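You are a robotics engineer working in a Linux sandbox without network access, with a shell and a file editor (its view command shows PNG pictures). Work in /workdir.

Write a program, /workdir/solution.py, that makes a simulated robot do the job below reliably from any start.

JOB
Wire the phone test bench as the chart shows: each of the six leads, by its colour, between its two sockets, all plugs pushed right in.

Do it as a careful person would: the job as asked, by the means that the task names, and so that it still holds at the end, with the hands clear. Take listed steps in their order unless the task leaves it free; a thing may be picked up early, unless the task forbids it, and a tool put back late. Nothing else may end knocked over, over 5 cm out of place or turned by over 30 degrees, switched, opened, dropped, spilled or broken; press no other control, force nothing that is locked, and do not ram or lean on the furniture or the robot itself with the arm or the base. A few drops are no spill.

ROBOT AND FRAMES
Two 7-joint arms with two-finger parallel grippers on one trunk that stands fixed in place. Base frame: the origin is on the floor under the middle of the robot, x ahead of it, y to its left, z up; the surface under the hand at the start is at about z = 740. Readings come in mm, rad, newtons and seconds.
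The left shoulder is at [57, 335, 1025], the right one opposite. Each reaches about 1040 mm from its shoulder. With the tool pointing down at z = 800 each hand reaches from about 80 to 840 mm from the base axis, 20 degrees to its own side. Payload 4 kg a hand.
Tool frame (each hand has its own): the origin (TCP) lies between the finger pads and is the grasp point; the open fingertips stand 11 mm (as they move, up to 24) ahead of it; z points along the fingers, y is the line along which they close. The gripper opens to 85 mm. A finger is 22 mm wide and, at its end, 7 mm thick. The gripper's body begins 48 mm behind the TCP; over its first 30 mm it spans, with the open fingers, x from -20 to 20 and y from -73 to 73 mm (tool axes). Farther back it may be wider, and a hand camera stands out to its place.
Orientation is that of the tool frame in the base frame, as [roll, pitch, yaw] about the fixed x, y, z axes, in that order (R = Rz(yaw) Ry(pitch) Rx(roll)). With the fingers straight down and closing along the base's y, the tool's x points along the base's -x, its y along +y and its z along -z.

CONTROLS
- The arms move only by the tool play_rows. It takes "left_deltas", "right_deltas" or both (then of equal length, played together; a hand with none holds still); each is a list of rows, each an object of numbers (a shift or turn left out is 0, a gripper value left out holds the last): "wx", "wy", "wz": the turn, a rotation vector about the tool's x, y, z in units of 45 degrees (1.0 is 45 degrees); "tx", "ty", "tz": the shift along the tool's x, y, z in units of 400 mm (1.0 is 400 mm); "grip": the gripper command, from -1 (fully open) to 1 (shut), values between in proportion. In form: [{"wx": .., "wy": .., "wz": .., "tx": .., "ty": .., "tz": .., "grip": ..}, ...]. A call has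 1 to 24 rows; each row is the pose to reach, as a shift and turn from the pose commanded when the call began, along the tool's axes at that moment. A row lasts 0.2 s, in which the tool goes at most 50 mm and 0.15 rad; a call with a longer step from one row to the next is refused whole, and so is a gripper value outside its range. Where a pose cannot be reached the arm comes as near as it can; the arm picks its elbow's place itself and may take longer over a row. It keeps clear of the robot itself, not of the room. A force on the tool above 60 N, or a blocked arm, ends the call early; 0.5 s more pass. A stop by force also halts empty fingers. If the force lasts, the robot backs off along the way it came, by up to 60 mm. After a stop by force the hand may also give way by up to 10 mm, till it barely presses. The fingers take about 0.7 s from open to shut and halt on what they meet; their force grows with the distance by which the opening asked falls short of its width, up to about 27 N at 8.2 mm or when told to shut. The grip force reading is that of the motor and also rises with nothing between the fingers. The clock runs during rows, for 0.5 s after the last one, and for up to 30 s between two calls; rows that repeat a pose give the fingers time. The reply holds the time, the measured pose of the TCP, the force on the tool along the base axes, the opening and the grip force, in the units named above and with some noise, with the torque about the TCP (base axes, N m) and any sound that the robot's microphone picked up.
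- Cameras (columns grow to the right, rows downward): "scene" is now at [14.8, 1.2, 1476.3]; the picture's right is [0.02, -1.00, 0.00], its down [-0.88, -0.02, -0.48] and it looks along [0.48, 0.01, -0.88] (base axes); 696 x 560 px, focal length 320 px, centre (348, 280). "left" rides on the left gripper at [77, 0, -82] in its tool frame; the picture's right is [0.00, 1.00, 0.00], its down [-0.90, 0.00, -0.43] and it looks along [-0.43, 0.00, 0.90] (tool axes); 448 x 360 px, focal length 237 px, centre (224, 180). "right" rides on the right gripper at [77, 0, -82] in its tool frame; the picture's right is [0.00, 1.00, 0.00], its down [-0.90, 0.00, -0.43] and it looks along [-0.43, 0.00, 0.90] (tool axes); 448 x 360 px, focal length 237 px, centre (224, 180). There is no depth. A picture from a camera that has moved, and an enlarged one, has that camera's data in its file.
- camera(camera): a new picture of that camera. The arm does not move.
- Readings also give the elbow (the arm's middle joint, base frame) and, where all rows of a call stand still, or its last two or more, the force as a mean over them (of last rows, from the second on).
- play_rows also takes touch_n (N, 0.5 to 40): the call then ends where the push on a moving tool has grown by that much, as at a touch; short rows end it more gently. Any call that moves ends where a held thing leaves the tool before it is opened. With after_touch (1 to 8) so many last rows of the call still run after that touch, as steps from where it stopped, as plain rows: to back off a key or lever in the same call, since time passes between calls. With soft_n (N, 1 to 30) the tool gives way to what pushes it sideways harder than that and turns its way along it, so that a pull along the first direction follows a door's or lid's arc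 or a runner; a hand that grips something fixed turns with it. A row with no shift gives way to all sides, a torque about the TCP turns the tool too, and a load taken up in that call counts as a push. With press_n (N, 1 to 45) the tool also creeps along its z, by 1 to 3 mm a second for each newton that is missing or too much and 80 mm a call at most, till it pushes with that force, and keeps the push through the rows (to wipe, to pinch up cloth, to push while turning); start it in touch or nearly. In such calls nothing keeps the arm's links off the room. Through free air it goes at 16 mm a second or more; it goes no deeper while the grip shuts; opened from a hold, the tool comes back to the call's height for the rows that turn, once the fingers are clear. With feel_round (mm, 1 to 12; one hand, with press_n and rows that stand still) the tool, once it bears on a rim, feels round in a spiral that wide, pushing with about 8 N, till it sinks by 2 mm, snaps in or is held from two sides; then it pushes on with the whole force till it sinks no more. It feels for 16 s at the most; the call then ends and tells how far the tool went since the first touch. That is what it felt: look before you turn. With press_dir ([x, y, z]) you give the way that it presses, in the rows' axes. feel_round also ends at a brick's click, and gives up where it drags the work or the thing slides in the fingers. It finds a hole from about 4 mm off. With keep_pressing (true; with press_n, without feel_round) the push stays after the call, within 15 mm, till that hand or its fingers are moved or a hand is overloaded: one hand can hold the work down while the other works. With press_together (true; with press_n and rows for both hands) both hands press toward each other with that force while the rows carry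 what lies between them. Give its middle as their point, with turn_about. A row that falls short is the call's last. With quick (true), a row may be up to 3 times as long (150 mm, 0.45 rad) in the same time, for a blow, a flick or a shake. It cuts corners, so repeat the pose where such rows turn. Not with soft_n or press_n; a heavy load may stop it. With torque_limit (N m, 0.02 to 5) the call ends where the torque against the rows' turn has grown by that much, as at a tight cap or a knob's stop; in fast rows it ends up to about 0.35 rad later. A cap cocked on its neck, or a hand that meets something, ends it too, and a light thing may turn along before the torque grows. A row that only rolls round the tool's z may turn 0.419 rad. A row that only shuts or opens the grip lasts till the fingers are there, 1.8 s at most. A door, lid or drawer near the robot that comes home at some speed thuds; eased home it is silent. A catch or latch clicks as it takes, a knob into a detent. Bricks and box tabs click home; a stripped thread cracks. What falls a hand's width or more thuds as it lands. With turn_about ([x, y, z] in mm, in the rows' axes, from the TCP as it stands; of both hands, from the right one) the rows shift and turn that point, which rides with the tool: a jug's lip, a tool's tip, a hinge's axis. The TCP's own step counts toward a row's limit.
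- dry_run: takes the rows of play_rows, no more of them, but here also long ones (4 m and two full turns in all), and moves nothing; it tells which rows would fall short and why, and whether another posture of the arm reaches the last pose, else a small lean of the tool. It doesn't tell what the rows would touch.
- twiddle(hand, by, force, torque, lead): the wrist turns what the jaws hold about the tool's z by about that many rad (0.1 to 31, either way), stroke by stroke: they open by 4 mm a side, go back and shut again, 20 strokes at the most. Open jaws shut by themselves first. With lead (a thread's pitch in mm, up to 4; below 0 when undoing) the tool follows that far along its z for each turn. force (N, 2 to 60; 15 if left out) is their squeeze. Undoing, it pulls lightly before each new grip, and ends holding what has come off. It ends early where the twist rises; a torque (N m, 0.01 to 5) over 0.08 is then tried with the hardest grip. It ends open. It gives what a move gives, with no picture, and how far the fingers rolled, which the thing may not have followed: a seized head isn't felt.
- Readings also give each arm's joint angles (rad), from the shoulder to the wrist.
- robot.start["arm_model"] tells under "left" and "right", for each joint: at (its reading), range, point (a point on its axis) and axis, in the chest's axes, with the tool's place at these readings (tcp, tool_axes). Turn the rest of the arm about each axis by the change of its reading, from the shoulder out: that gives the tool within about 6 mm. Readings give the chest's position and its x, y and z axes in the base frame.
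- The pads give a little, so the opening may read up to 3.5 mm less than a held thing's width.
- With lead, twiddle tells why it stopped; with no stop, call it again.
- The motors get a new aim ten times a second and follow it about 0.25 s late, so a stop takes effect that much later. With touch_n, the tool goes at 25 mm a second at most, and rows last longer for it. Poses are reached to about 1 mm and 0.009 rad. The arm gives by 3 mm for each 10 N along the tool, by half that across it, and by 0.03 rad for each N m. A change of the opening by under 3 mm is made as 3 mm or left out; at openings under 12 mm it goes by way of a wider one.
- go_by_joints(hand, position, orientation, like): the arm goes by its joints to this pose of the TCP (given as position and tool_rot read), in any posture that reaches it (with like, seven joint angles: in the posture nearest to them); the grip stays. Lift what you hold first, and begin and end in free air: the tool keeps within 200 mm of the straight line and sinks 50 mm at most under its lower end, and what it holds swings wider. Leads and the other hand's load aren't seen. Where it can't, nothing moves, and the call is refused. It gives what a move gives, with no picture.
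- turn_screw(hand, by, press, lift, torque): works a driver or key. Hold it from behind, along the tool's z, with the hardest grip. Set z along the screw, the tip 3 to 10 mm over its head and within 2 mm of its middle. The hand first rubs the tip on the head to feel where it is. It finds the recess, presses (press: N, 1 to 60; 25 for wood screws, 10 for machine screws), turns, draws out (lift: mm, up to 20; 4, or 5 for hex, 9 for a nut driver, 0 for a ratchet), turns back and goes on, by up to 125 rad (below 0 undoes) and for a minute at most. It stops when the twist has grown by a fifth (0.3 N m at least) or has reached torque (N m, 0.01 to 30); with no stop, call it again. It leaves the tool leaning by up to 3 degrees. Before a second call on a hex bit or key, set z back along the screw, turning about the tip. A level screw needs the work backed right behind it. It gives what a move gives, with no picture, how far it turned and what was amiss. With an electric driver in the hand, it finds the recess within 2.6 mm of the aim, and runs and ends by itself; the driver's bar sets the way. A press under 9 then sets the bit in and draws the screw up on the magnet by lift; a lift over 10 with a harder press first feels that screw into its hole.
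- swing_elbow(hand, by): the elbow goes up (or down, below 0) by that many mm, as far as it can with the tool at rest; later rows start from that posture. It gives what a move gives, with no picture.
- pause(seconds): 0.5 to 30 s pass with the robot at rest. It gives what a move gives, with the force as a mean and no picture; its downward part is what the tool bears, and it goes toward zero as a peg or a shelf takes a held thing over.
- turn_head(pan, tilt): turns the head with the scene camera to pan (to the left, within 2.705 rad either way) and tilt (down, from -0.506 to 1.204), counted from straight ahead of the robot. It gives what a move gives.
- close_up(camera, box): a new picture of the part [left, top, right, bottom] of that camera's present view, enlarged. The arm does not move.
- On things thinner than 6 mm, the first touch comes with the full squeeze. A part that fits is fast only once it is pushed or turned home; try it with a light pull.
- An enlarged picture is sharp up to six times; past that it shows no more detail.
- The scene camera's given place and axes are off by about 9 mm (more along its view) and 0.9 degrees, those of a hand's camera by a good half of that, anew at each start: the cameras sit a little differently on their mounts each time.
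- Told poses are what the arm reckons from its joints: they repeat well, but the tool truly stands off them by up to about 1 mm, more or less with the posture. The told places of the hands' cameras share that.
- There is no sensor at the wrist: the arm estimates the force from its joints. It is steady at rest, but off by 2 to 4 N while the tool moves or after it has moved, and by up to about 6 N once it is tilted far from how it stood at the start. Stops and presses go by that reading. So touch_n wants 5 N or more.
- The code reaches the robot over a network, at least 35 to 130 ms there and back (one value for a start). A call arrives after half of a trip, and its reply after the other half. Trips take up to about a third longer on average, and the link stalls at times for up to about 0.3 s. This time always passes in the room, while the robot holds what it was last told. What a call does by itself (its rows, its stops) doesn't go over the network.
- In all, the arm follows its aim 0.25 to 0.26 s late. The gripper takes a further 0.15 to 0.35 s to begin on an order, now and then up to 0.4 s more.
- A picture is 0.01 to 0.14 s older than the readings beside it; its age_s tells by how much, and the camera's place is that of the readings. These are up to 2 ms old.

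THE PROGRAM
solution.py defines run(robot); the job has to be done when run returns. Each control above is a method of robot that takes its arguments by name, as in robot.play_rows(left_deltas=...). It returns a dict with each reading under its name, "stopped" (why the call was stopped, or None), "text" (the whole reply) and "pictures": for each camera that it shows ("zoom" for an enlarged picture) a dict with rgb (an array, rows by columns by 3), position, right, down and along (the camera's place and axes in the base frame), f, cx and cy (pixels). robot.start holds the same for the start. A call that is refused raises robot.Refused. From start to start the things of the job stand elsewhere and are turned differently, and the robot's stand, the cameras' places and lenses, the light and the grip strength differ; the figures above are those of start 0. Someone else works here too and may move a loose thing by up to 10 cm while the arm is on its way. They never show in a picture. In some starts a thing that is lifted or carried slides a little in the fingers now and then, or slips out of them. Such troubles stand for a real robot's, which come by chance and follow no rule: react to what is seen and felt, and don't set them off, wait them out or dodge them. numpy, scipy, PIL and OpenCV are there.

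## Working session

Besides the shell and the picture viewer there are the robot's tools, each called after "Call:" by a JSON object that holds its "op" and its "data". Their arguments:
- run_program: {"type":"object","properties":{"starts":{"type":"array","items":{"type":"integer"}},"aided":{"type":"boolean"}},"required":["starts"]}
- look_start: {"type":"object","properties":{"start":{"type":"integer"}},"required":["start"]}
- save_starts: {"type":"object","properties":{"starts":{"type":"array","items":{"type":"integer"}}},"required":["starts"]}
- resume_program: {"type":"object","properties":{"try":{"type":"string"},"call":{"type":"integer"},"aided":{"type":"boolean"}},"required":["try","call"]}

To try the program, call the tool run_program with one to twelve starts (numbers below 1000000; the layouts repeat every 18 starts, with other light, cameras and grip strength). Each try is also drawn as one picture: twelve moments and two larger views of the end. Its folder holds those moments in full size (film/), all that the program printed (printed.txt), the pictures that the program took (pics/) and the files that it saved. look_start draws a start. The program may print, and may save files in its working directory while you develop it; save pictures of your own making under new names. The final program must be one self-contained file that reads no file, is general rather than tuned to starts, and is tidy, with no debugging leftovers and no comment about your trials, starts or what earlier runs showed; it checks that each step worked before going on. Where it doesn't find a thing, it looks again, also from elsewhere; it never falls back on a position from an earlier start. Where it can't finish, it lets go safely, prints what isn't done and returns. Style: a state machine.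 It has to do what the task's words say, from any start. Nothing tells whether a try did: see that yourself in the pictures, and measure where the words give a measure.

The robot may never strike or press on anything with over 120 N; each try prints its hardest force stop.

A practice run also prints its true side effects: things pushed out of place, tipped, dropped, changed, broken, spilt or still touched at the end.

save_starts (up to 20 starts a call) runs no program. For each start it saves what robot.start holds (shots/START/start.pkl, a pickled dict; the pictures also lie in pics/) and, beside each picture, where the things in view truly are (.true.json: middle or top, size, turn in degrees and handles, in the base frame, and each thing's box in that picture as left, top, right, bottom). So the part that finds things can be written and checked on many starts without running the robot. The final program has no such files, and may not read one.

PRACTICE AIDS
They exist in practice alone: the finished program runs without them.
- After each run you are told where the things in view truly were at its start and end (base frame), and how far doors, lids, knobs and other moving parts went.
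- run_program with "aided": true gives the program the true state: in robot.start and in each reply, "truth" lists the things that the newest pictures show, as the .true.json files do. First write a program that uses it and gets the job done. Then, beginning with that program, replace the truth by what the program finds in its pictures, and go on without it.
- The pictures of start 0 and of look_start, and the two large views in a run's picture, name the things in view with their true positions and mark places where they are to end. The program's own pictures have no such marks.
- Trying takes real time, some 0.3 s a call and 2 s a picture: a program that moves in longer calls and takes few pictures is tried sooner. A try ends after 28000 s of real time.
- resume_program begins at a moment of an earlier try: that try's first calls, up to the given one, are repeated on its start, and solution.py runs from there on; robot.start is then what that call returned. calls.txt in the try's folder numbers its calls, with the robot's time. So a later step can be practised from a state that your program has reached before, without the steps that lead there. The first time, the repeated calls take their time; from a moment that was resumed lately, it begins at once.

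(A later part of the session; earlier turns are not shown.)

Call:
{"op": "run_program", "data": {"starts": [156], "aided": true}}

```text
start 156: the program ran to its end; ended at 362 s after 207 calls; force stops 0; side effects: none; picture: runs/038_start156/film.png
truly, at the start (base frame, mm): black lead middle [559.0, -112.0, 742.0]; black plug middle [518.0, 204.0, 745.0], turned 8.0 degrees; black plug middle [595.0, -430.0, 745.0], turned -173.0 degrees; green lead middle [485.0, 247.0, 743.0]; green plug middle [491.0, 396.0, 745.0], turned -3.0 degrees; green plug middle [477.0, 97.0, 745.0], turned 177.0 degrees; white lead middle [440.0, -134.0, 742.0]; white plug middle [426.0, 58.0, 744.0], turned 4.0 degrees; white plug middle [452.0, -326.0, 744.0], turned -176.0 degrees; red lead middle [563.0, 279.0, 743.0]; red plug middle [564.0, 439.0, 745.0], turned -1.0 degrees; red plug middle [560.0, 120.0, 745.0], turned 179.0 degrees; blue lead middle [543.0, -123.0, 742.0]; blue plug middle [533.0, 53.0, 744.0], turned 3.0 degrees; blue plug middle [549.0, -299.0, 744.0], turned -177.0 degrees; yellow lead middle [592.0, 65.0, 742.0]
truly, at the end (base frame, mm): black lead middle [558.0, -112.0, 742.0]; black plug middle [518.0, 204.0, 745.0], turned 8.0 degrees; black plug middle [595.0, -430.0, 745.0], turned -173.0 degrees; green lead middle [485.0, 247.0, 743.0]; green plug middle [491.0, 396.0, 745.0], turned -3.0 degrees; green plug middle [477.0, 97.0, 745.0], turned 177.0 degrees; white lead middle [440.0, -134.0, 742.0]; white plug middle [426.0, 58.0, 744.0], turned 4.0 degrees; white plug middle [452.0, -326.0, 744.0], turned -176.0 degrees; red lead middle [563.0, 279.0, 743.0]; red plug middle [564.0, 439.0, 745.0], turned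 -1.0 degrees; red plug middle [560.0, 120.0, 745.0], turned 179.0 degrees; blue lead middle [542.0, -123.0, 742.0]; blue plug middle [533.0, 54.0, 744.0], turned 3.0 degrees; blue plug middle [549.0, -299.0, 744.0], turned -177.0 degrees; yellow lead middle [705.0, -105.0, 836.0]
injected 12.8 0.1
the fingers halted short of the red plug
   stopped 131 play_rows stopped in row 7 (right hand): the force on the tool changed by as much as was asked; the commanded pose now lies on the row's line, as far along as the tool got
something is in the fingers' way
one lead in ['phone plus', 'meter out']
Not done: green lead in earth point; green lead in supply earth; black lead in supply minus; red lead in supply plus; white lead in supply usb; red lead in meter in; white lead in tester in; blue lead in tester out; black lead in phone minus; blue lead in phone usb
```

```bash
cp /tmp/solution_039.py /workdir/solution.py; grep -c "DBG\|development" /workdir/solution.py
```

```text
0
```

Call:
{"op": "run_program", "data": {"starts": [157,158,159,160,161,162,163,164,165,166,167,168]}}

```text
start 157: the program ran to its end; ended at 1106 s after 652 calls; force stops 0; side effects: none; picture: runs/039_start157/film.png
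truly, at the start (base frame, mm): black lead middle [512.0, -23.0, 742.0]; black plug middle [526.0, 296.0, 745.0], turned -3.0 degrees; black plug middle [494.0, -342.0, 745.0], turned 177.0 degrees; green lead middle [543.0, 223.0, 743.0]; green plug middle [554.0, 372.0, 745.0], turned -4.0 degrees; green plug middle [531.0, 74.0, 745.0], turned 176.0 degrees; white lead middle [532.0, -230.0, 742.0]; white plug middle [546.0, -38.0, 744.0], turned -4.0 degrees; white plug middle [516.0, -421.0, 744.0], turned 176.0 degrees; red lead middle [636.0, 239.0, 743.0]; red plug middle [655.0, 397.0, 745.0], turned -6.0 degrees; red plug middle [616.0, 80.0, 745.0], turned 177.0 degrees; blue lead middle [591.0, -179.0, 742.0]; blue plug middle [598.0, -2.0, 744.0], turned -2.0 degrees; blue plug middle [582.0, -354.0, 744.0], turned 178.0 degrees; yellow lead middle [632.0, 17.0, 744.0]
truly, at the end (base frame, mm): black lead middle [700.0, -23.0, 810.0]; black plug middle [710.0, 207.0, 815.0], turned 135.0 degrees; black plug middle [710.0, -265.0, 785.0], turned 90.0 degrees; green lead middle [726.0, 311.0, 870.0]; green plug middle [710.0, 335.0, 781.0], turned 90.0 degrees; green plug middle [710.0, 245.0, 815.0], turned 90.0 degrees; white lead middle [712.0, 5.0, 841.0]; white plug middle [710.0, 128.0, 817.0], turned 90.0 degrees; white plug middle [710.0, -94.0, 785.0], turned 93.0 degrees; red lead middle [742.0, 116.0, 865.0]; red plug middle [710.0, 169.0, 815.0], turned 90.0 degrees; red plug middle [710.0, 39.0, 797.0], turned 90.0 degrees; blue lead middle [733.0, -227.0, 866.0]; blue plug middle [710.0, -136.0, 785.0], turned 91.0 degrees; blue plug middle [710.0, -319.0, 788.0], turned 92.0 degrees; yellow lead middle [744.0, -97.0, 868.0]
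All twelve plugs are in.

start 158: the program ran to its end; ended at 1112 s after 669 calls; force stops 0; side effects: none; picture: runs/039_start158/film.png
truly, at the start (base frame, mm): black lead middle [290.0, 148.0, 742.0]; black plug middle [291.0, 467.0, 745.0], turned -1.0 degrees; black plug middle [284.0, -172.0, 745.0], turned 179.0 degrees; green lead middle [351.0, 350.0, 743.0]; green plug middle [363.0, 499.0, 745.0], turned -5.0 degrees; green plug middle [337.0, 201.0, 745.0], turned 175.0 degrees; white lead middle [468.0, -191.0, 742.0]; white plug middle [463.0, 1.0, 744.0], turned 2.0 degrees; white plug middle [471.0, -383.0, 744.0], turned -179.0 degrees; red lead middle [413.0, 290.0, 743.0]; red plug middle [422.0, 449.0, 745.0], turned -4.0 degrees; red plug middle [402.0, 131.0, 745.0], turned 176.0 degrees; blue lead middle [384.0, -55.0, 742.0]; blue plug middle [334.0, 115.0, 744.0], turned 16.0 degrees; blue plug middle [431.0, -225.0, 744.0], turned -164.0 degrees; yellow lead middle [442.0, 87.0, 742.0]
truly, at the end (base frame, mm): black lead middle [501.0, 26.0, 814.0]; black plug middle [510.0, 257.0, 815.0], turned 132.0 degrees; black plug middle [510.0, -215.0, 785.0], turned 91.0 degrees; green lead middle [519.0, 360.0, 874.0]; green plug middle [510.0, 385.0, 781.0], turned 41.0 degrees; green plug middle [510.0, 295.0, 815.0], turned 115.0 degrees; white lead middle [521.0, 54.0, 830.0]; white plug middle [510.0, 178.0, 817.0], turned 91.0 degrees; white plug middle [510.0, -44.0, 785.0], turned 91.0 degrees; red lead middle [544.0, 165.0, 862.0]; red plug middle [510.0, 219.0, 815.0], turned 115.0 degrees; red plug middle [510.0, 89.0, 797.0], turned 90.0 degrees; blue lead middle [522.0, -166.0, 867.0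]; blue plug middle [510.0, -86.0, 785.0], turned 89.0 degrees; blue plug middle [510.0, -269.0, 788.0], turned 90.0 degrees; yellow lead middle [517.0, -62.0, 803.0]
there is no room to lay out the yellow lead
All twelve plugs are in.

start 159: the program ran to its end; ended at 1106 s after 613 calls; force stops 0; side effects: none; picture: runs/039_start159/film.png
truly, at the start (base frame, mm): black lead middle [340.0, 43.0, 742.0]; black plug middle [331.0, 362.0, 745.0], turned 1.0 degrees; black plug middle [345.0, -277.0, 745.0], turned -179.0 degrees; green lead middle [394.0, 269.0, 743.0]; green plug middle [377.0, 417.0, 745.0], turned 6.0 degrees; green plug middle [410.0, 120.0, 745.0], turned -174.0 degrees; white lead middle [380.0, -150.0, 742.0]; white plug middle [376.0, 42.0, 744.0], turned 1.0 degrees; white plug middle [382.0, -342.0, 744.0], turned -179.0 degrees; red lead middle [462.0, 293.0, 743.0]; red plug middle [462.0, 452.0, 745.0], turned 0.0 degrees; red plug middle [460.0, 133.0, 745.0], turned 180.0 degrees; blue lead middle [458.0, -184.0, 742.0]; blue plug middle [432.0, -9.0, 744.0], turned 8.0 degrees; blue plug middle [481.0, -358.0, 744.0], turned -172.0 degrees; yellow lead middle [510.0, 128.0, 742.0]
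truly, at the end (base frame, mm): black lead middle [550.0, 26.0, 807.0]; black plug middle [560.0, 257.0, 815.0], turned 133.0 degrees; black plug middle [560.0, -215.0, 785.0], turned 90.0 degrees; green lead middle [568.0, 362.0, 873.0]; green plug middle [560.0, 385.0, 781.0], turned 65.0 degrees; green plug middle [560.0, 295.0, 815.0], turned 113.0 degrees; white lead middle [579.0, 72.0, 880.0]; white plug middle [560.0, 178.0, 817.0], turned 89.0 degrees; white plug middle [560.0, -44.0, 785.0], turned 91.0 degrees; red lead middle [593.0, 166.0, 863.0]; red plug middle [560.0, 219.0, 815.0], turned 115.0 degrees; red plug middle [560.0, 89.0, 797.0], turned 91.0 degrees; blue lead middle [600.0, -180.0, 811.0]; blue plug middle [560.0, -86.0, 785.0], turned 90.0 degrees; blue plug middle [560.0, -269.0, 788.0], turned 89.0 degrees; yellow lead middle [603.0, -54.0, 831.0]
All twelve plugs are in.

start 160: the program ran to its end; ended at 994 s after 592 calls; force stops 0; side effects: none; picture: runs/039_start160/film.png
truly, at the start (base frame, mm): black lead middle [344.0, -107.0, 742.0]; black plug middle [346.0, 213.0, 745.0], turned -1.0 degrees; black plug middle [339.0, -426.0, 745.0], turned 179.0 degrees; green lead middle [372.0, 227.0, 743.0]; green plug middle [369.0, 376.0, 745.0], turned 1.0 degrees; green plug middle [374.0, 77.0, 745.0], turned -179.0 degrees; white lead middle [387.0, -249.0, 742.0]; white plug middle [392.0, -57.0, 744.0], turned -2.0 degrees; white plug middle [379.0, -441.0, 744.0], turned 178.0 degrees; red lead middle [457.0, 189.0, 743.0]; red plug middle [491.0, 345.0, 745.0], turned -13.0 degrees; red plug middle [420.0, 34.0, 745.0], turned 167.0 degrees; blue lead middle [481.0, -284.0, 742.0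]; blue plug middle [435.0, -113.0, 744.0], turned 15.0 degrees; blue plug middle [524.0, -454.0, 744.0], turned -165.0 degrees; yellow lead middle [481.0, -54.0, 742.0]
truly, at the end (base frame, mm): black lead middle [550.0, -80.0, 805.0]; black plug middle [560.0, 157.0, 815.0], turned 90.0 degrees; black plug middle [560.0, -315.0, 785.0], turned 45.0 degrees; green lead middle [576.0, 260.0, 871.0]; green plug middle [560.0, 285.0, 781.0], turned 115.0 degrees; green plug middle [560.0, 195.0, 815.0], turned 90.0 degrees; white lead middle [571.0, -33.0, 836.0]; white plug middle [560.0, 78.0, 817.0], turned 90.0 degrees; white plug middle [560.0, -144.0, 785.0], turned 90.0 degrees; red lead middle [589.0, 68.0, 866.0]; red plug middle [560.0, 119.0, 815.0], turned 90.0 degrees; red plug middle [560.0, -11.0, 797.0], turned 90.0 degrees; blue lead middle [605.0, -280.0, 817.0]; blue plug middle [560.0, -186.0, 785.0], turned 90.0 degrees; blue plug middle [560.0, -369.0, 788.0], turned 90.0 degrees; yellow lead middle [608.0, -155.0, 833.0]
All twelve plugs are in.

start 161: the program ran to its end; ended at 1162 s after 639 calls; force stops 0; side effects: none; picture: runs/039_start161/film.png
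truly, at the start (base frame, mm): black lead middle [519.0, 66.0, 742.0]; black plug middle [505.0, 385.0, 745.0], turned 2.0 degrees; black plug middle [530.0, -254.0, 745.0], turned -178.0 degrees; green lead middle [543.0, 247.0, 743.0]; green plug middle [550.0, 396.0, 745.0], turned -3.0 degrees; green plug middle [534.0, 97.0, 745.0], turned 177.0 degrees; white lead middle [587.0, -174.0, 742.0]; white plug middle [596.0, 18.0, 744.0], turned -3.0 degrees; white plug middle [576.0, -365.0, 744.0], turned 177.0 degrees; red lead middle [665.0, 175.0, 743.0]; red plug middle [660.0, 335.0, 745.0], turned 1.0 degrees; red plug middle [667.0, 16.0, 745.0], turned -179.0 degrees; blue lead middle [639.0, -234.0, 742.0]; blue plug middle [607.0, -60.0, 746.0], turned 12.0 degrees; blue plug middle [668.0, -408.0, 744.0], turned -169.0 degrees; yellow lead middle [656.0, -2.0, 742.0]
truly, at the end (base frame, mm): black lead middle [701.0, -23.0, 809.0]; black plug middle [710.0, 207.0, 815.0], turned 134.0 degrees; black plug middle [710.0, -265.0, 785.0], turned 90.0 degrees; green lead middle [726.0, 311.0, 870.0]; green plug middle [710.0, 335.0, 781.0], turned 90.0 degrees; green plug middle [710.0, 245.0, 815.0], turned 90.0 degrees; white lead middle [715.0, 15.0, 841.0]; white plug middle [710.0, 128.0, 817.0], turned 90.0 degrees; white plug middle [710.0, -94.0, 785.0], turned 89.0 degrees; red lead middle [744.0, 98.0, 869.0]; red plug middle [710.0, 169.0, 815.0], turned 89.0 degrees; red plug middle [710.0, 39.0, 797.0], turned 137.0 degrees; blue lead middle [748.0, -233.0, 813.0]; blue plug middle [710.0, -136.0, 785.0], turned 91.0 degrees; blue plug middle [709.0, -319.0, 788.0], turned 89.0 degrees; yellow lead middle [754.0, -106.0, 830.0]
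All twelve plugs are in.

start 162: the program ran to its end; ended at 1439 s after 872 calls; force stops 0; side effects: none; picture: runs/039_start162/film.png
truly, at the start (base frame, mm): black lead middle [305.0, 21.0, 742.0]; black plug middle [310.0, 341.0, 745.0], turned -1.0 degrees; black plug middle [296.0, -298.0, 745.0], turned 179.0 degrees; green lead middle [342.0, 235.0, 743.0]; green plug middle [347.0, 384.0, 745.0], turned -2.0 degrees; green plug middle [335.0, 85.0, 745.0], turned 178.0 degrees; white lead middle [365.0, -236.0, 742.0]; white plug middle [355.0, -45.0, 744.0], turned 3.0 degrees; white plug middle [374.0, -428.0, 744.0], turned -177.0 degrees; red lead middle [443.0, 232.0, 744.0]; red plug middle [448.0, 386.0, 745.0], turned -19.0 degrees; red plug middle [484.0, 82.0, 746.0], turned -167.0 degrees; blue lead middle [393.0, -162.0, 742.0]; blue plug middle [390.0, 15.0, 744.0], turned 1.0 degrees; blue plug middle [394.0, -338.0, 744.0], turned -179.0 degrees; yellow lead middle [450.0, 78.0, 742.0]
truly, at the end (base frame, mm): black lead middle [501.0, -25.0, 808.0]; black plug middle [510.0, 207.0, 815.0], turned 137.0 degrees; black plug middle [510.0, -265.0, 785.0], turned 65.0 degrees; green lead middle [518.0, 311.0, 874.0]; green plug middle [510.0, 335.0, 781.0], turned 40.0 degrees; green plug middle [510.0, 245.0, 815.0], turned 116.0 degrees; white lead middle [514.0, 16.0, 827.0]; white plug middle [510.0, 128.0, 817.0], turned 92.0 degrees; white plug middle [509.0, -94.0, 785.0], turned 89.0 degrees; red lead middle [545.0, 111.0, 863.0]; red plug middle [510.0, 169.0, 815.0], turned 116.0 degrees; red plug middle [510.0, 39.0, 797.0], turned 180.0 degrees; blue lead middle [551.0, -229.0, 811.0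]; blue plug middle [510.0, -136.0, 785.0], turned 90.0 degrees; blue plug middle [510.0, -319.0, 788.0], turned 90.0 degrees; yellow lead middle [552.0, -102.0, 811.0]
the right arm did not arrive: stopped in row 3 (right hand): the held thing left the tool; the commanded pose is now the measured one
the yellow plug lies awkwardly
All twelve plugs are in.

start 163: the program ran to its end; ended at 1114 s after 635 calls; force stops 0; side effects: none; picture: runs/039_start163/film.png
truly, at the start (base frame, mm): black lead middle [306.0, -31.0, 742.0]; black plug middle [286.0, 288.0, 745.0], turned 3.0 degrees; black plug middle [322.0, -350.0, 745.0], turned -177.0 degrees; green lead middle [345.0, 117.0, 743.0]; green plug middle [344.0, 266.0, 745.0], turned 0.0 degrees; green plug middle [344.0, -33.0, 745.0], turned 180.0 degrees; white lead middle [460.0, -323.0, 742.0]; white plug middle [454.0, -131.0, 744.0], turned 1.0 degrees; white plug middle [463.0, -515.0, 744.0], turned -179.0 degrees; red lead middle [438.0, 175.0, 743.0]; red plug middle [414.0, 332.0, 745.0], turned 8.0 degrees; red plug middle [461.0, 17.0, 745.0], turned -172.0 degrees; blue lead middle [385.0, -309.0, 742.0]; blue plug middle [381.0, -133.0, 744.0], turned 1.0 degrees; blue plug middle [386.0, -485.0, 744.0], turned -179.0 degrees; yellow lead middle [430.0, -91.0, 742.0]
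truly, at the end (base frame, mm): black lead middle [500.0, -126.0, 807.0]; black plug middle [510.0, 107.0, 815.0], turned 90.0 degrees; black plug middle [510.0, -365.0, 785.0], turned 90.0 degrees; green lead middle [521.0, 213.0, 871.0]; green plug middle [510.0, 235.0, 781.0], turned 115.0 degrees; green plug middle [510.0, 145.0, 815.0], turned 116.0 degrees; white lead middle [515.0, -80.0, 822.0]; white plug middle [510.0, 28.0, 817.0], turned 90.0 degrees; white plug middle [509.0, -194.0, 785.0], turned 90.0 degrees; red lead middle [542.0, 10.0, 868.0]; red plug middle [510.0, 69.0, 815.0], turned 90.0 degrees; red plug middle [510.0, -61.0, 797.0], turned 170.0 degrees; blue lead middle [549.0, -334.0, 812.0]; blue plug middle [510.0, -236.0, 785.0], turned 90.0 degrees; blue plug middle [510.0, -419.0, 788.0], turned 90.0 degrees; yellow lead middle [552.0, -201.0, 829.0]
the right arm did not arrive: stopped in row 4 (right hand): the held thing left the tool; the commanded pose is now the measured one
All twelve plugs are in.

start 164: the program ran to its end; ended at 1246 s after 683 calls; force stops 0; side effects: none; picture: runs/039_start164/film.png
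truly, at the start (base frame, mm): black lead middle [494.0, 32.0, 742.0]; black plug middle [483.0, 352.0, 745.0], turned 2.0 degrees; black plug middle [502.0, -287.0, 745.0], turned -178.0 degrees; green lead middle [579.0, 255.0, 743.0]; green plug middle [580.0, 404.0, 745.0], turned -1.0 degrees; green plug middle [577.0, 105.0, 745.0], turned 179.0 degrees; white lead middle [521.0, -203.0, 742.0]; white plug middle [524.0, -12.0, 744.0], turned -1.0 degrees; white plug middle [514.0, -395.0, 744.0], turned 179.0 degrees; red lead middle [594.0, 172.0, 743.0]; red plug middle [597.0, 331.0, 745.0], turned -1.0 degrees; red plug middle [590.0, 12.0, 745.0], turned 179.0 degrees; blue lead middle [637.0, -240.0, 742.0]; blue plug middle [654.0, -65.0, 744.0], turned -3.0 degrees; blue plug middle [616.0, -414.0, 744.0], turned 174.0 degrees; yellow lead middle [638.0, -89.0, 743.0]
truly, at the end (base frame, mm): black lead middle [701.0, -73.0, 810.0]; black plug middle [710.0, 157.0, 815.0], turned 135.0 degrees; black plug middle [710.0, -315.0, 785.0], turned 90.0 degrees; green lead middle [740.0, 261.0, 860.0]; green plug middle [710.0, 285.0, 781.0], turned 39.0 degrees; green plug middle [710.0, 195.0, 815.0], turned 114.0 degrees; white lead middle [717.0, -38.0, 827.0]; white plug middle [710.0, 78.0, 817.0], turned 90.0 degrees; white plug middle [709.0, -144.0, 785.0], turned 90.0 degrees; red lead middle [710.0, 59.0, 821.0]; red plug middle [710.0, 119.0, 815.0], turned 89.0 degrees; red plug middle [710.0, -11.0, 797.0], turned 90.0 degrees; blue lead middle [751.0, -274.0, 814.0]; blue plug middle [709.0, -186.0, 785.0], turned 90.0 degrees; blue plug middle [710.0, -369.0, 788.0], turned 89.0 degrees; yellow lead middle [756.0, -164.0, 808.0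]
All twelve plugs are in.

start 165: the program ran to its end; ended at 1208 s after 688 calls; force stops 0; side effects: none; picture: runs/039_start165/film.png
truly, at the start (base frame, mm): black lead middle [408.0, -59.0, 743.0]; black plug middle [474.0, 247.0, 745.0], turned -32.0 degrees; black plug middle [392.0, -377.0, 745.0], turned 178.0 degrees; green lead middle [414.0, 234.0, 743.0]; green plug middle [394.0, 383.0, 745.0], turned 7.0 degrees; green plug middle [432.0, 86.0, 745.0], turned -173.0 degrees; white lead middle [437.0, -273.0, 742.0]; white plug middle [431.0, -81.0, 744.0], turned 2.0 degrees; white plug middle [441.0, -465.0, 744.0], turned -179.0 degrees; red lead middle [520.0, 68.0, 744.0]; red plug middle [481.0, 220.0, 745.0], turned 0.0 degrees; red plug middle [579.0, -79.0, 745.0], turned -162.0 degrees; blue lead middle [511.0, -181.0, 742.0]; blue plug middle [498.0, -4.0, 744.0], turned 4.0 degrees; blue plug middle [514.0, -357.0, 744.0], turned -180.0 degrees; yellow lead middle [542.0, -47.0, 742.0]
truly, at the end (base frame, mm): black lead middle [601.0, -78.0, 806.0]; black plug middle [610.0, 157.0, 815.0], turned 90.0 degrees; black plug middle [610.0, -315.0, 785.0], turned 45.0 degrees; green lead middle [624.0, 261.0, 871.0]; green plug middle [610.0, 285.0, 781.0], turned 90.0 degrees; green plug middle [610.0, 195.0, 815.0], turned 90.0 degrees; white lead middle [648.0, -38.0, 866.0]; white plug middle [610.0, 79.0, 817.0], turned 90.0 degrees; white plug middle [610.0, -144.0, 785.0], turned 92.0 degrees; red lead middle [645.0, 47.0, 865.0]; red plug middle [610.0, 119.0, 815.0], turned 90.0 degrees; red plug middle [610.0, -11.0, 797.0], turned 135.0 degrees; blue lead middle [626.0, -269.0, 867.0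]; blue plug middle [610.0, -186.0, 785.0], turned 90.0 degrees; blue plug middle [610.0, -369.0, 788.0], turned 90.0 degrees; yellow lead middle [620.0, -154.0, 830.0]
the fingers stand 0.0 mm apart on a plug of 11.0 mm
All twelve plugs are in.

start 166: the program ran to its end; ended at 1137 s after 641 calls; force stops 0; side effects: none; picture: runs/039_start166/film.png
truly, at the start (base frame, mm): black lead middle [367.0, -35.0, 743.0]; black plug middle [354.0, 284.0, 745.0], turned -2.0 degrees; black plug middle [378.0, -355.0, 745.0], turned -178.0 degrees; green lead middle [367.0, 194.0, 743.0]; green plug middle [396.0, 341.0, 745.0], turned -11.0 degrees; green plug middle [337.0, 48.0, 745.0], turned 170.0 degrees; white lead middle [400.0, -238.0, 742.0]; white plug middle [394.0, -46.0, 744.0], turned 1.0 degrees; white plug middle [403.0, -430.0, 744.0], turned -179.0 degrees; red lead middle [485.0, 191.0, 743.0]; red plug middle [521.0, 346.0, 745.0], turned -13.0 degrees; red plug middle [447.0, 36.0, 745.0], turned 167.0 degrees; blue lead middle [473.0, -308.0, 742.0]; blue plug middle [436.0, -135.0, 744.0], turned 12.0 degrees; blue plug middle [507.0, -480.0, 744.0], turned -168.0 degrees; yellow lead middle [494.0, -32.0, 742.0]
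truly, at the end (base frame, mm): black lead middle [549.0, -126.0, 805.0]; black plug middle [560.0, 107.0, 815.0], turned 90.0 degrees; black plug middle [560.0, -365.0, 785.0], turned 115.0 degrees; green lead middle [577.0, 210.0, 870.0]; green plug middle [560.0, 235.0, 781.0], turned 115.0 degrees; green plug middle [560.0, 145.0, 815.0], turned 90.0 degrees; white lead middle [568.0, -86.0, 828.0]; white plug middle [560.0, 28.0, 817.0], turned 90.0 degrees; white plug middle [560.0, -194.0, 785.0], turned 90.0 degrees; red lead middle [560.0, 10.0, 821.0]; red plug middle [560.0, 69.0, 815.0], turned 90.0 degrees; red plug middle [560.0, -61.0, 797.0], turned 90.0 degrees; blue lead middle [601.0, -331.0, 811.0]; blue plug middle [560.0, -236.0, 785.0], turned 91.0 degrees; blue plug middle [560.0, -419.0, 788.0], turned 90.0 degrees; yellow lead middle [604.0, -203.0, 832.0]
All twelve plugs are in.

start 167: the program ran to its end; ended at 1113 s after 652 calls; force stops 0; side effects: none; picture: runs/039_start167/film.png
truly, at the start (base frame, mm): black lead middle [311.0, -94.0, 742.0]; black plug middle [359.0, 217.0, 746.0], turned -30.0 degrees; black plug middle [296.0, -413.0, 745.0], turned 179.0 degrees; green lead middle [326.0, 225.0, 743.0]; green plug middle [326.0, 375.0, 745.0], turned -1.0 degrees; green plug middle [313.0, 78.0, 749.0], turned 168.0 degrees; white lead middle [348.0, -237.0, 742.0]; white plug middle [338.0, -45.0, 744.0], turned -2.0 degrees; white plug middle [371.0, -427.0, 744.0], turned -172.0 degrees; red lead middle [357.0, 150.0, 743.0]; red plug middle [309.0, 302.0, 746.0], turned 17.0 degrees; red plug middle [405.0, -2.0, 745.0], turned -163.0 degrees; blue lead middle [454.0, -226.0,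 742.0]; blue plug middle [460.0, -49.0, 744.0], turned -2.0 degrees; blue plug middle [445.0, -401.0, 744.0], turned 178.0 degrees; yellow lead middle [420.0, 36.0, 742.0]
truly, at the end (base frame, mm): black lead middle [501.0, -78.0, 806.0]; black plug middle [510.0, 157.0, 815.0], turned 89.0 degrees; black plug middle [510.0, -315.0, 785.0], turned 46.0 degrees; green lead middle [517.0, 260.0, 874.0]; green plug middle [510.0, 285.0, 781.0], turned 41.0 degrees; green plug middle [510.0, 195.0, 815.0], turned 115.0 degrees; white lead middle [552.0, -39.0, 861.0]; white plug middle [510.0, 78.0, 817.0], turned 91.0 degrees; white plug middle [509.0, -144.0, 785.0], turned 90.0 degrees; red lead middle [518.0, 69.0, 827.0]; red plug middle [510.0, 119.0, 815.0], turned 90.0 degrees; red plug middle [510.0, -11.0, 797.0], turned 149.0 degrees; blue lead middle [553.0, -287.0, 825.0]; blue plug middle [510.0, -186.0, 785.0], turned 90.0 degrees; blue plug middle [510.0, -369.0, 788.0], turned 90.0 degrees; yellow lead middle [557.0, -153.0, 836.0]
All twelve plugs are in.

start 168: the program ran to its end; ended at 1081 s after 633 calls; force stops 0; side effects: none; picture: runs/039_start168/film.png
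truly, at the start (base frame, mm): black lead middle [363.0, -82.0, 742.0]; black plug middle [352.0, 237.0, 745.0], turned 2.0 degrees; black plug middle [371.0, -402.0, 745.0], turned -178.0 degrees; green lead middle [410.0, 195.0, 743.0]; green plug middle [395.0, 343.0, 745.0], turned 5.0 degrees; green plug middle [423.0, 45.0, 745.0], turned -175.0 degrees; white lead middle [491.0, -320.0, 742.0]; white plug middle [514.0, -130.0, 744.0], turned -7.0 degrees; white plug middle [466.0, -511.0, 744.0], turned 173.0 degrees; red lead middle [478.0, 170.0, 743.0]; red plug middle [484.0, 329.0, 745.0], turned -3.0 degrees; red plug middle [469.0, 10.0, 745.0], turned 177.0 degrees; blue lead middle [438.0, -276.0, 742.0]; blue plug middle [437.0, -99.0, 744.0], turned 0.0 degrees; blue plug middle [437.0, -451.0, 744.0], turned -180.0 degrees; yellow lead middle [498.0, 7.0, 742.0]
truly, at the end (base frame, mm): black lead middle [550.0, -126.0, 807.0]; black plug middle [560.0, 107.0, 815.0], turned 90.0 degrees; black plug middle [560.0, -365.0, 785.0], turned 71.0 degrees; green lead middle [570.0, 213.0, 872.0]; green plug middle [560.0, 235.0, 781.0], turned 115.0 degrees; green plug middle [560.0, 145.0, 815.0], turned 115.0 degrees; white lead middle [572.0, -85.0, 826.0]; white plug middle [560.0, 28.0, 817.0], turned 92.0 degrees; white plug middle [560.0, -194.0, 785.0], turned 91.0 degrees; red lead middle [592.0, 12.0, 872.0]; red plug middle [560.0, 69.0, 815.0], turned 90.0 degrees; red plug middle [560.0, -61.0, 797.0], turned 179.0 degrees; blue lead middle [587.0, -321.0, 861.0]; blue plug middle [560.0, -236.0, 785.0], turned 90.0 degrees; blue plug middle [560.0, -419.0, 788.0], turned 89.0 degrees; yellow lead middle [607.0, -209.0, 800.0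]
All twelve plugs are in.
```

```bash
cd /workdir; cmp solution.py /tmp/solution_039.py && cmp solution.py runs/039_start168/solution.py && echo "file is the one that ran"; grep -n -i -E "DBG|open\(|truth|pickle|trial" solution.py; cd dev; python3 fin.py 039 mo,pp,pu,ti && cp /tmp/a.png /tmp/b1.png; for d in ../runs/039_start*; do echo -n "$(basename $d): "; tac $d/calls.txt | awk '$4=="camera"{exit} {n++} END{print n" closing calls"}'; done
```

```text
file is the one that ran
039_start157: 12 closing calls
039_start158: 12 closing calls
039_start159: 12 closing calls
039_start160: 12 closing calls
039_start161: 12 closing calls
039_start162: 12 closing calls
039_start163: 12 closing calls
039_start164: 12 closing calls
039_start165: 12 closing calls
039_start166: 12 closing calls
039_start167: 12 closing calls
039_start168: 12 closing calls
```

View /tmp/b1.png

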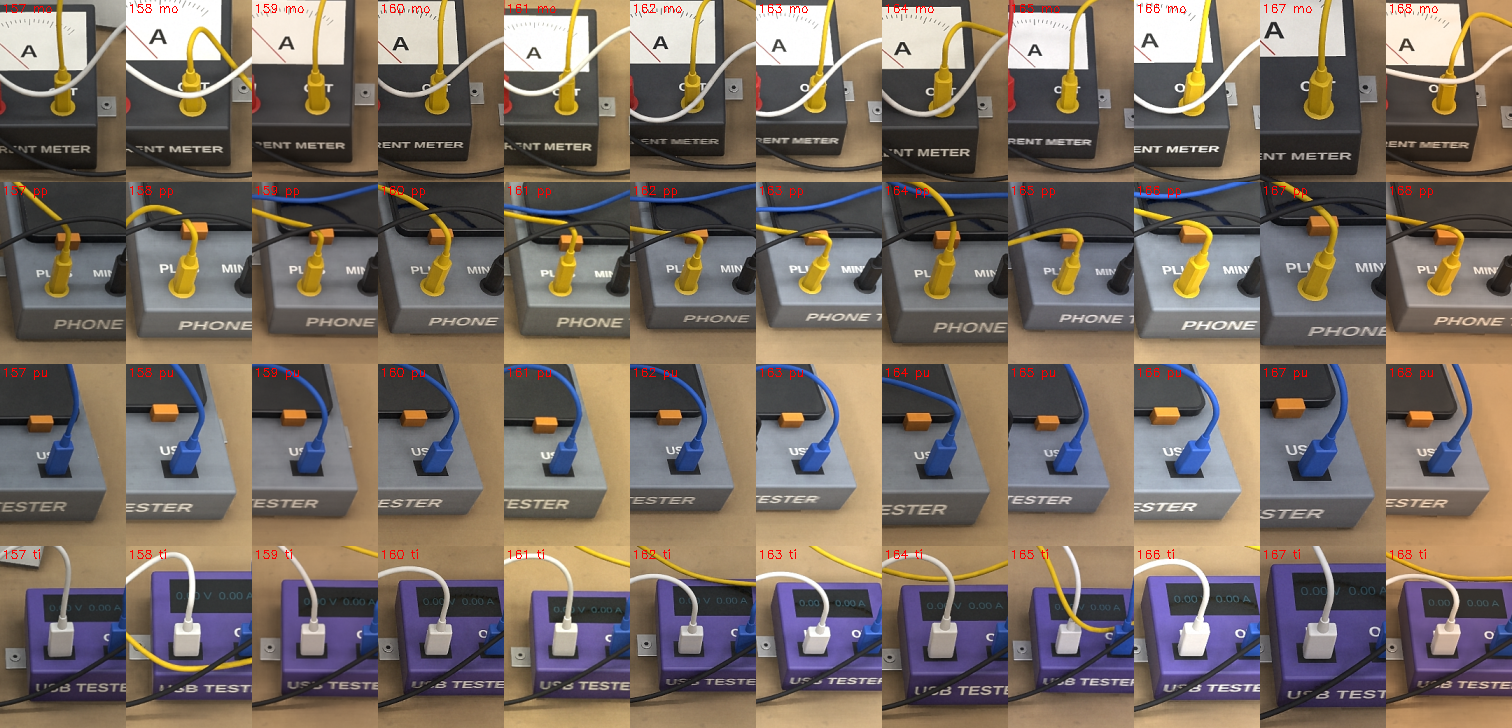

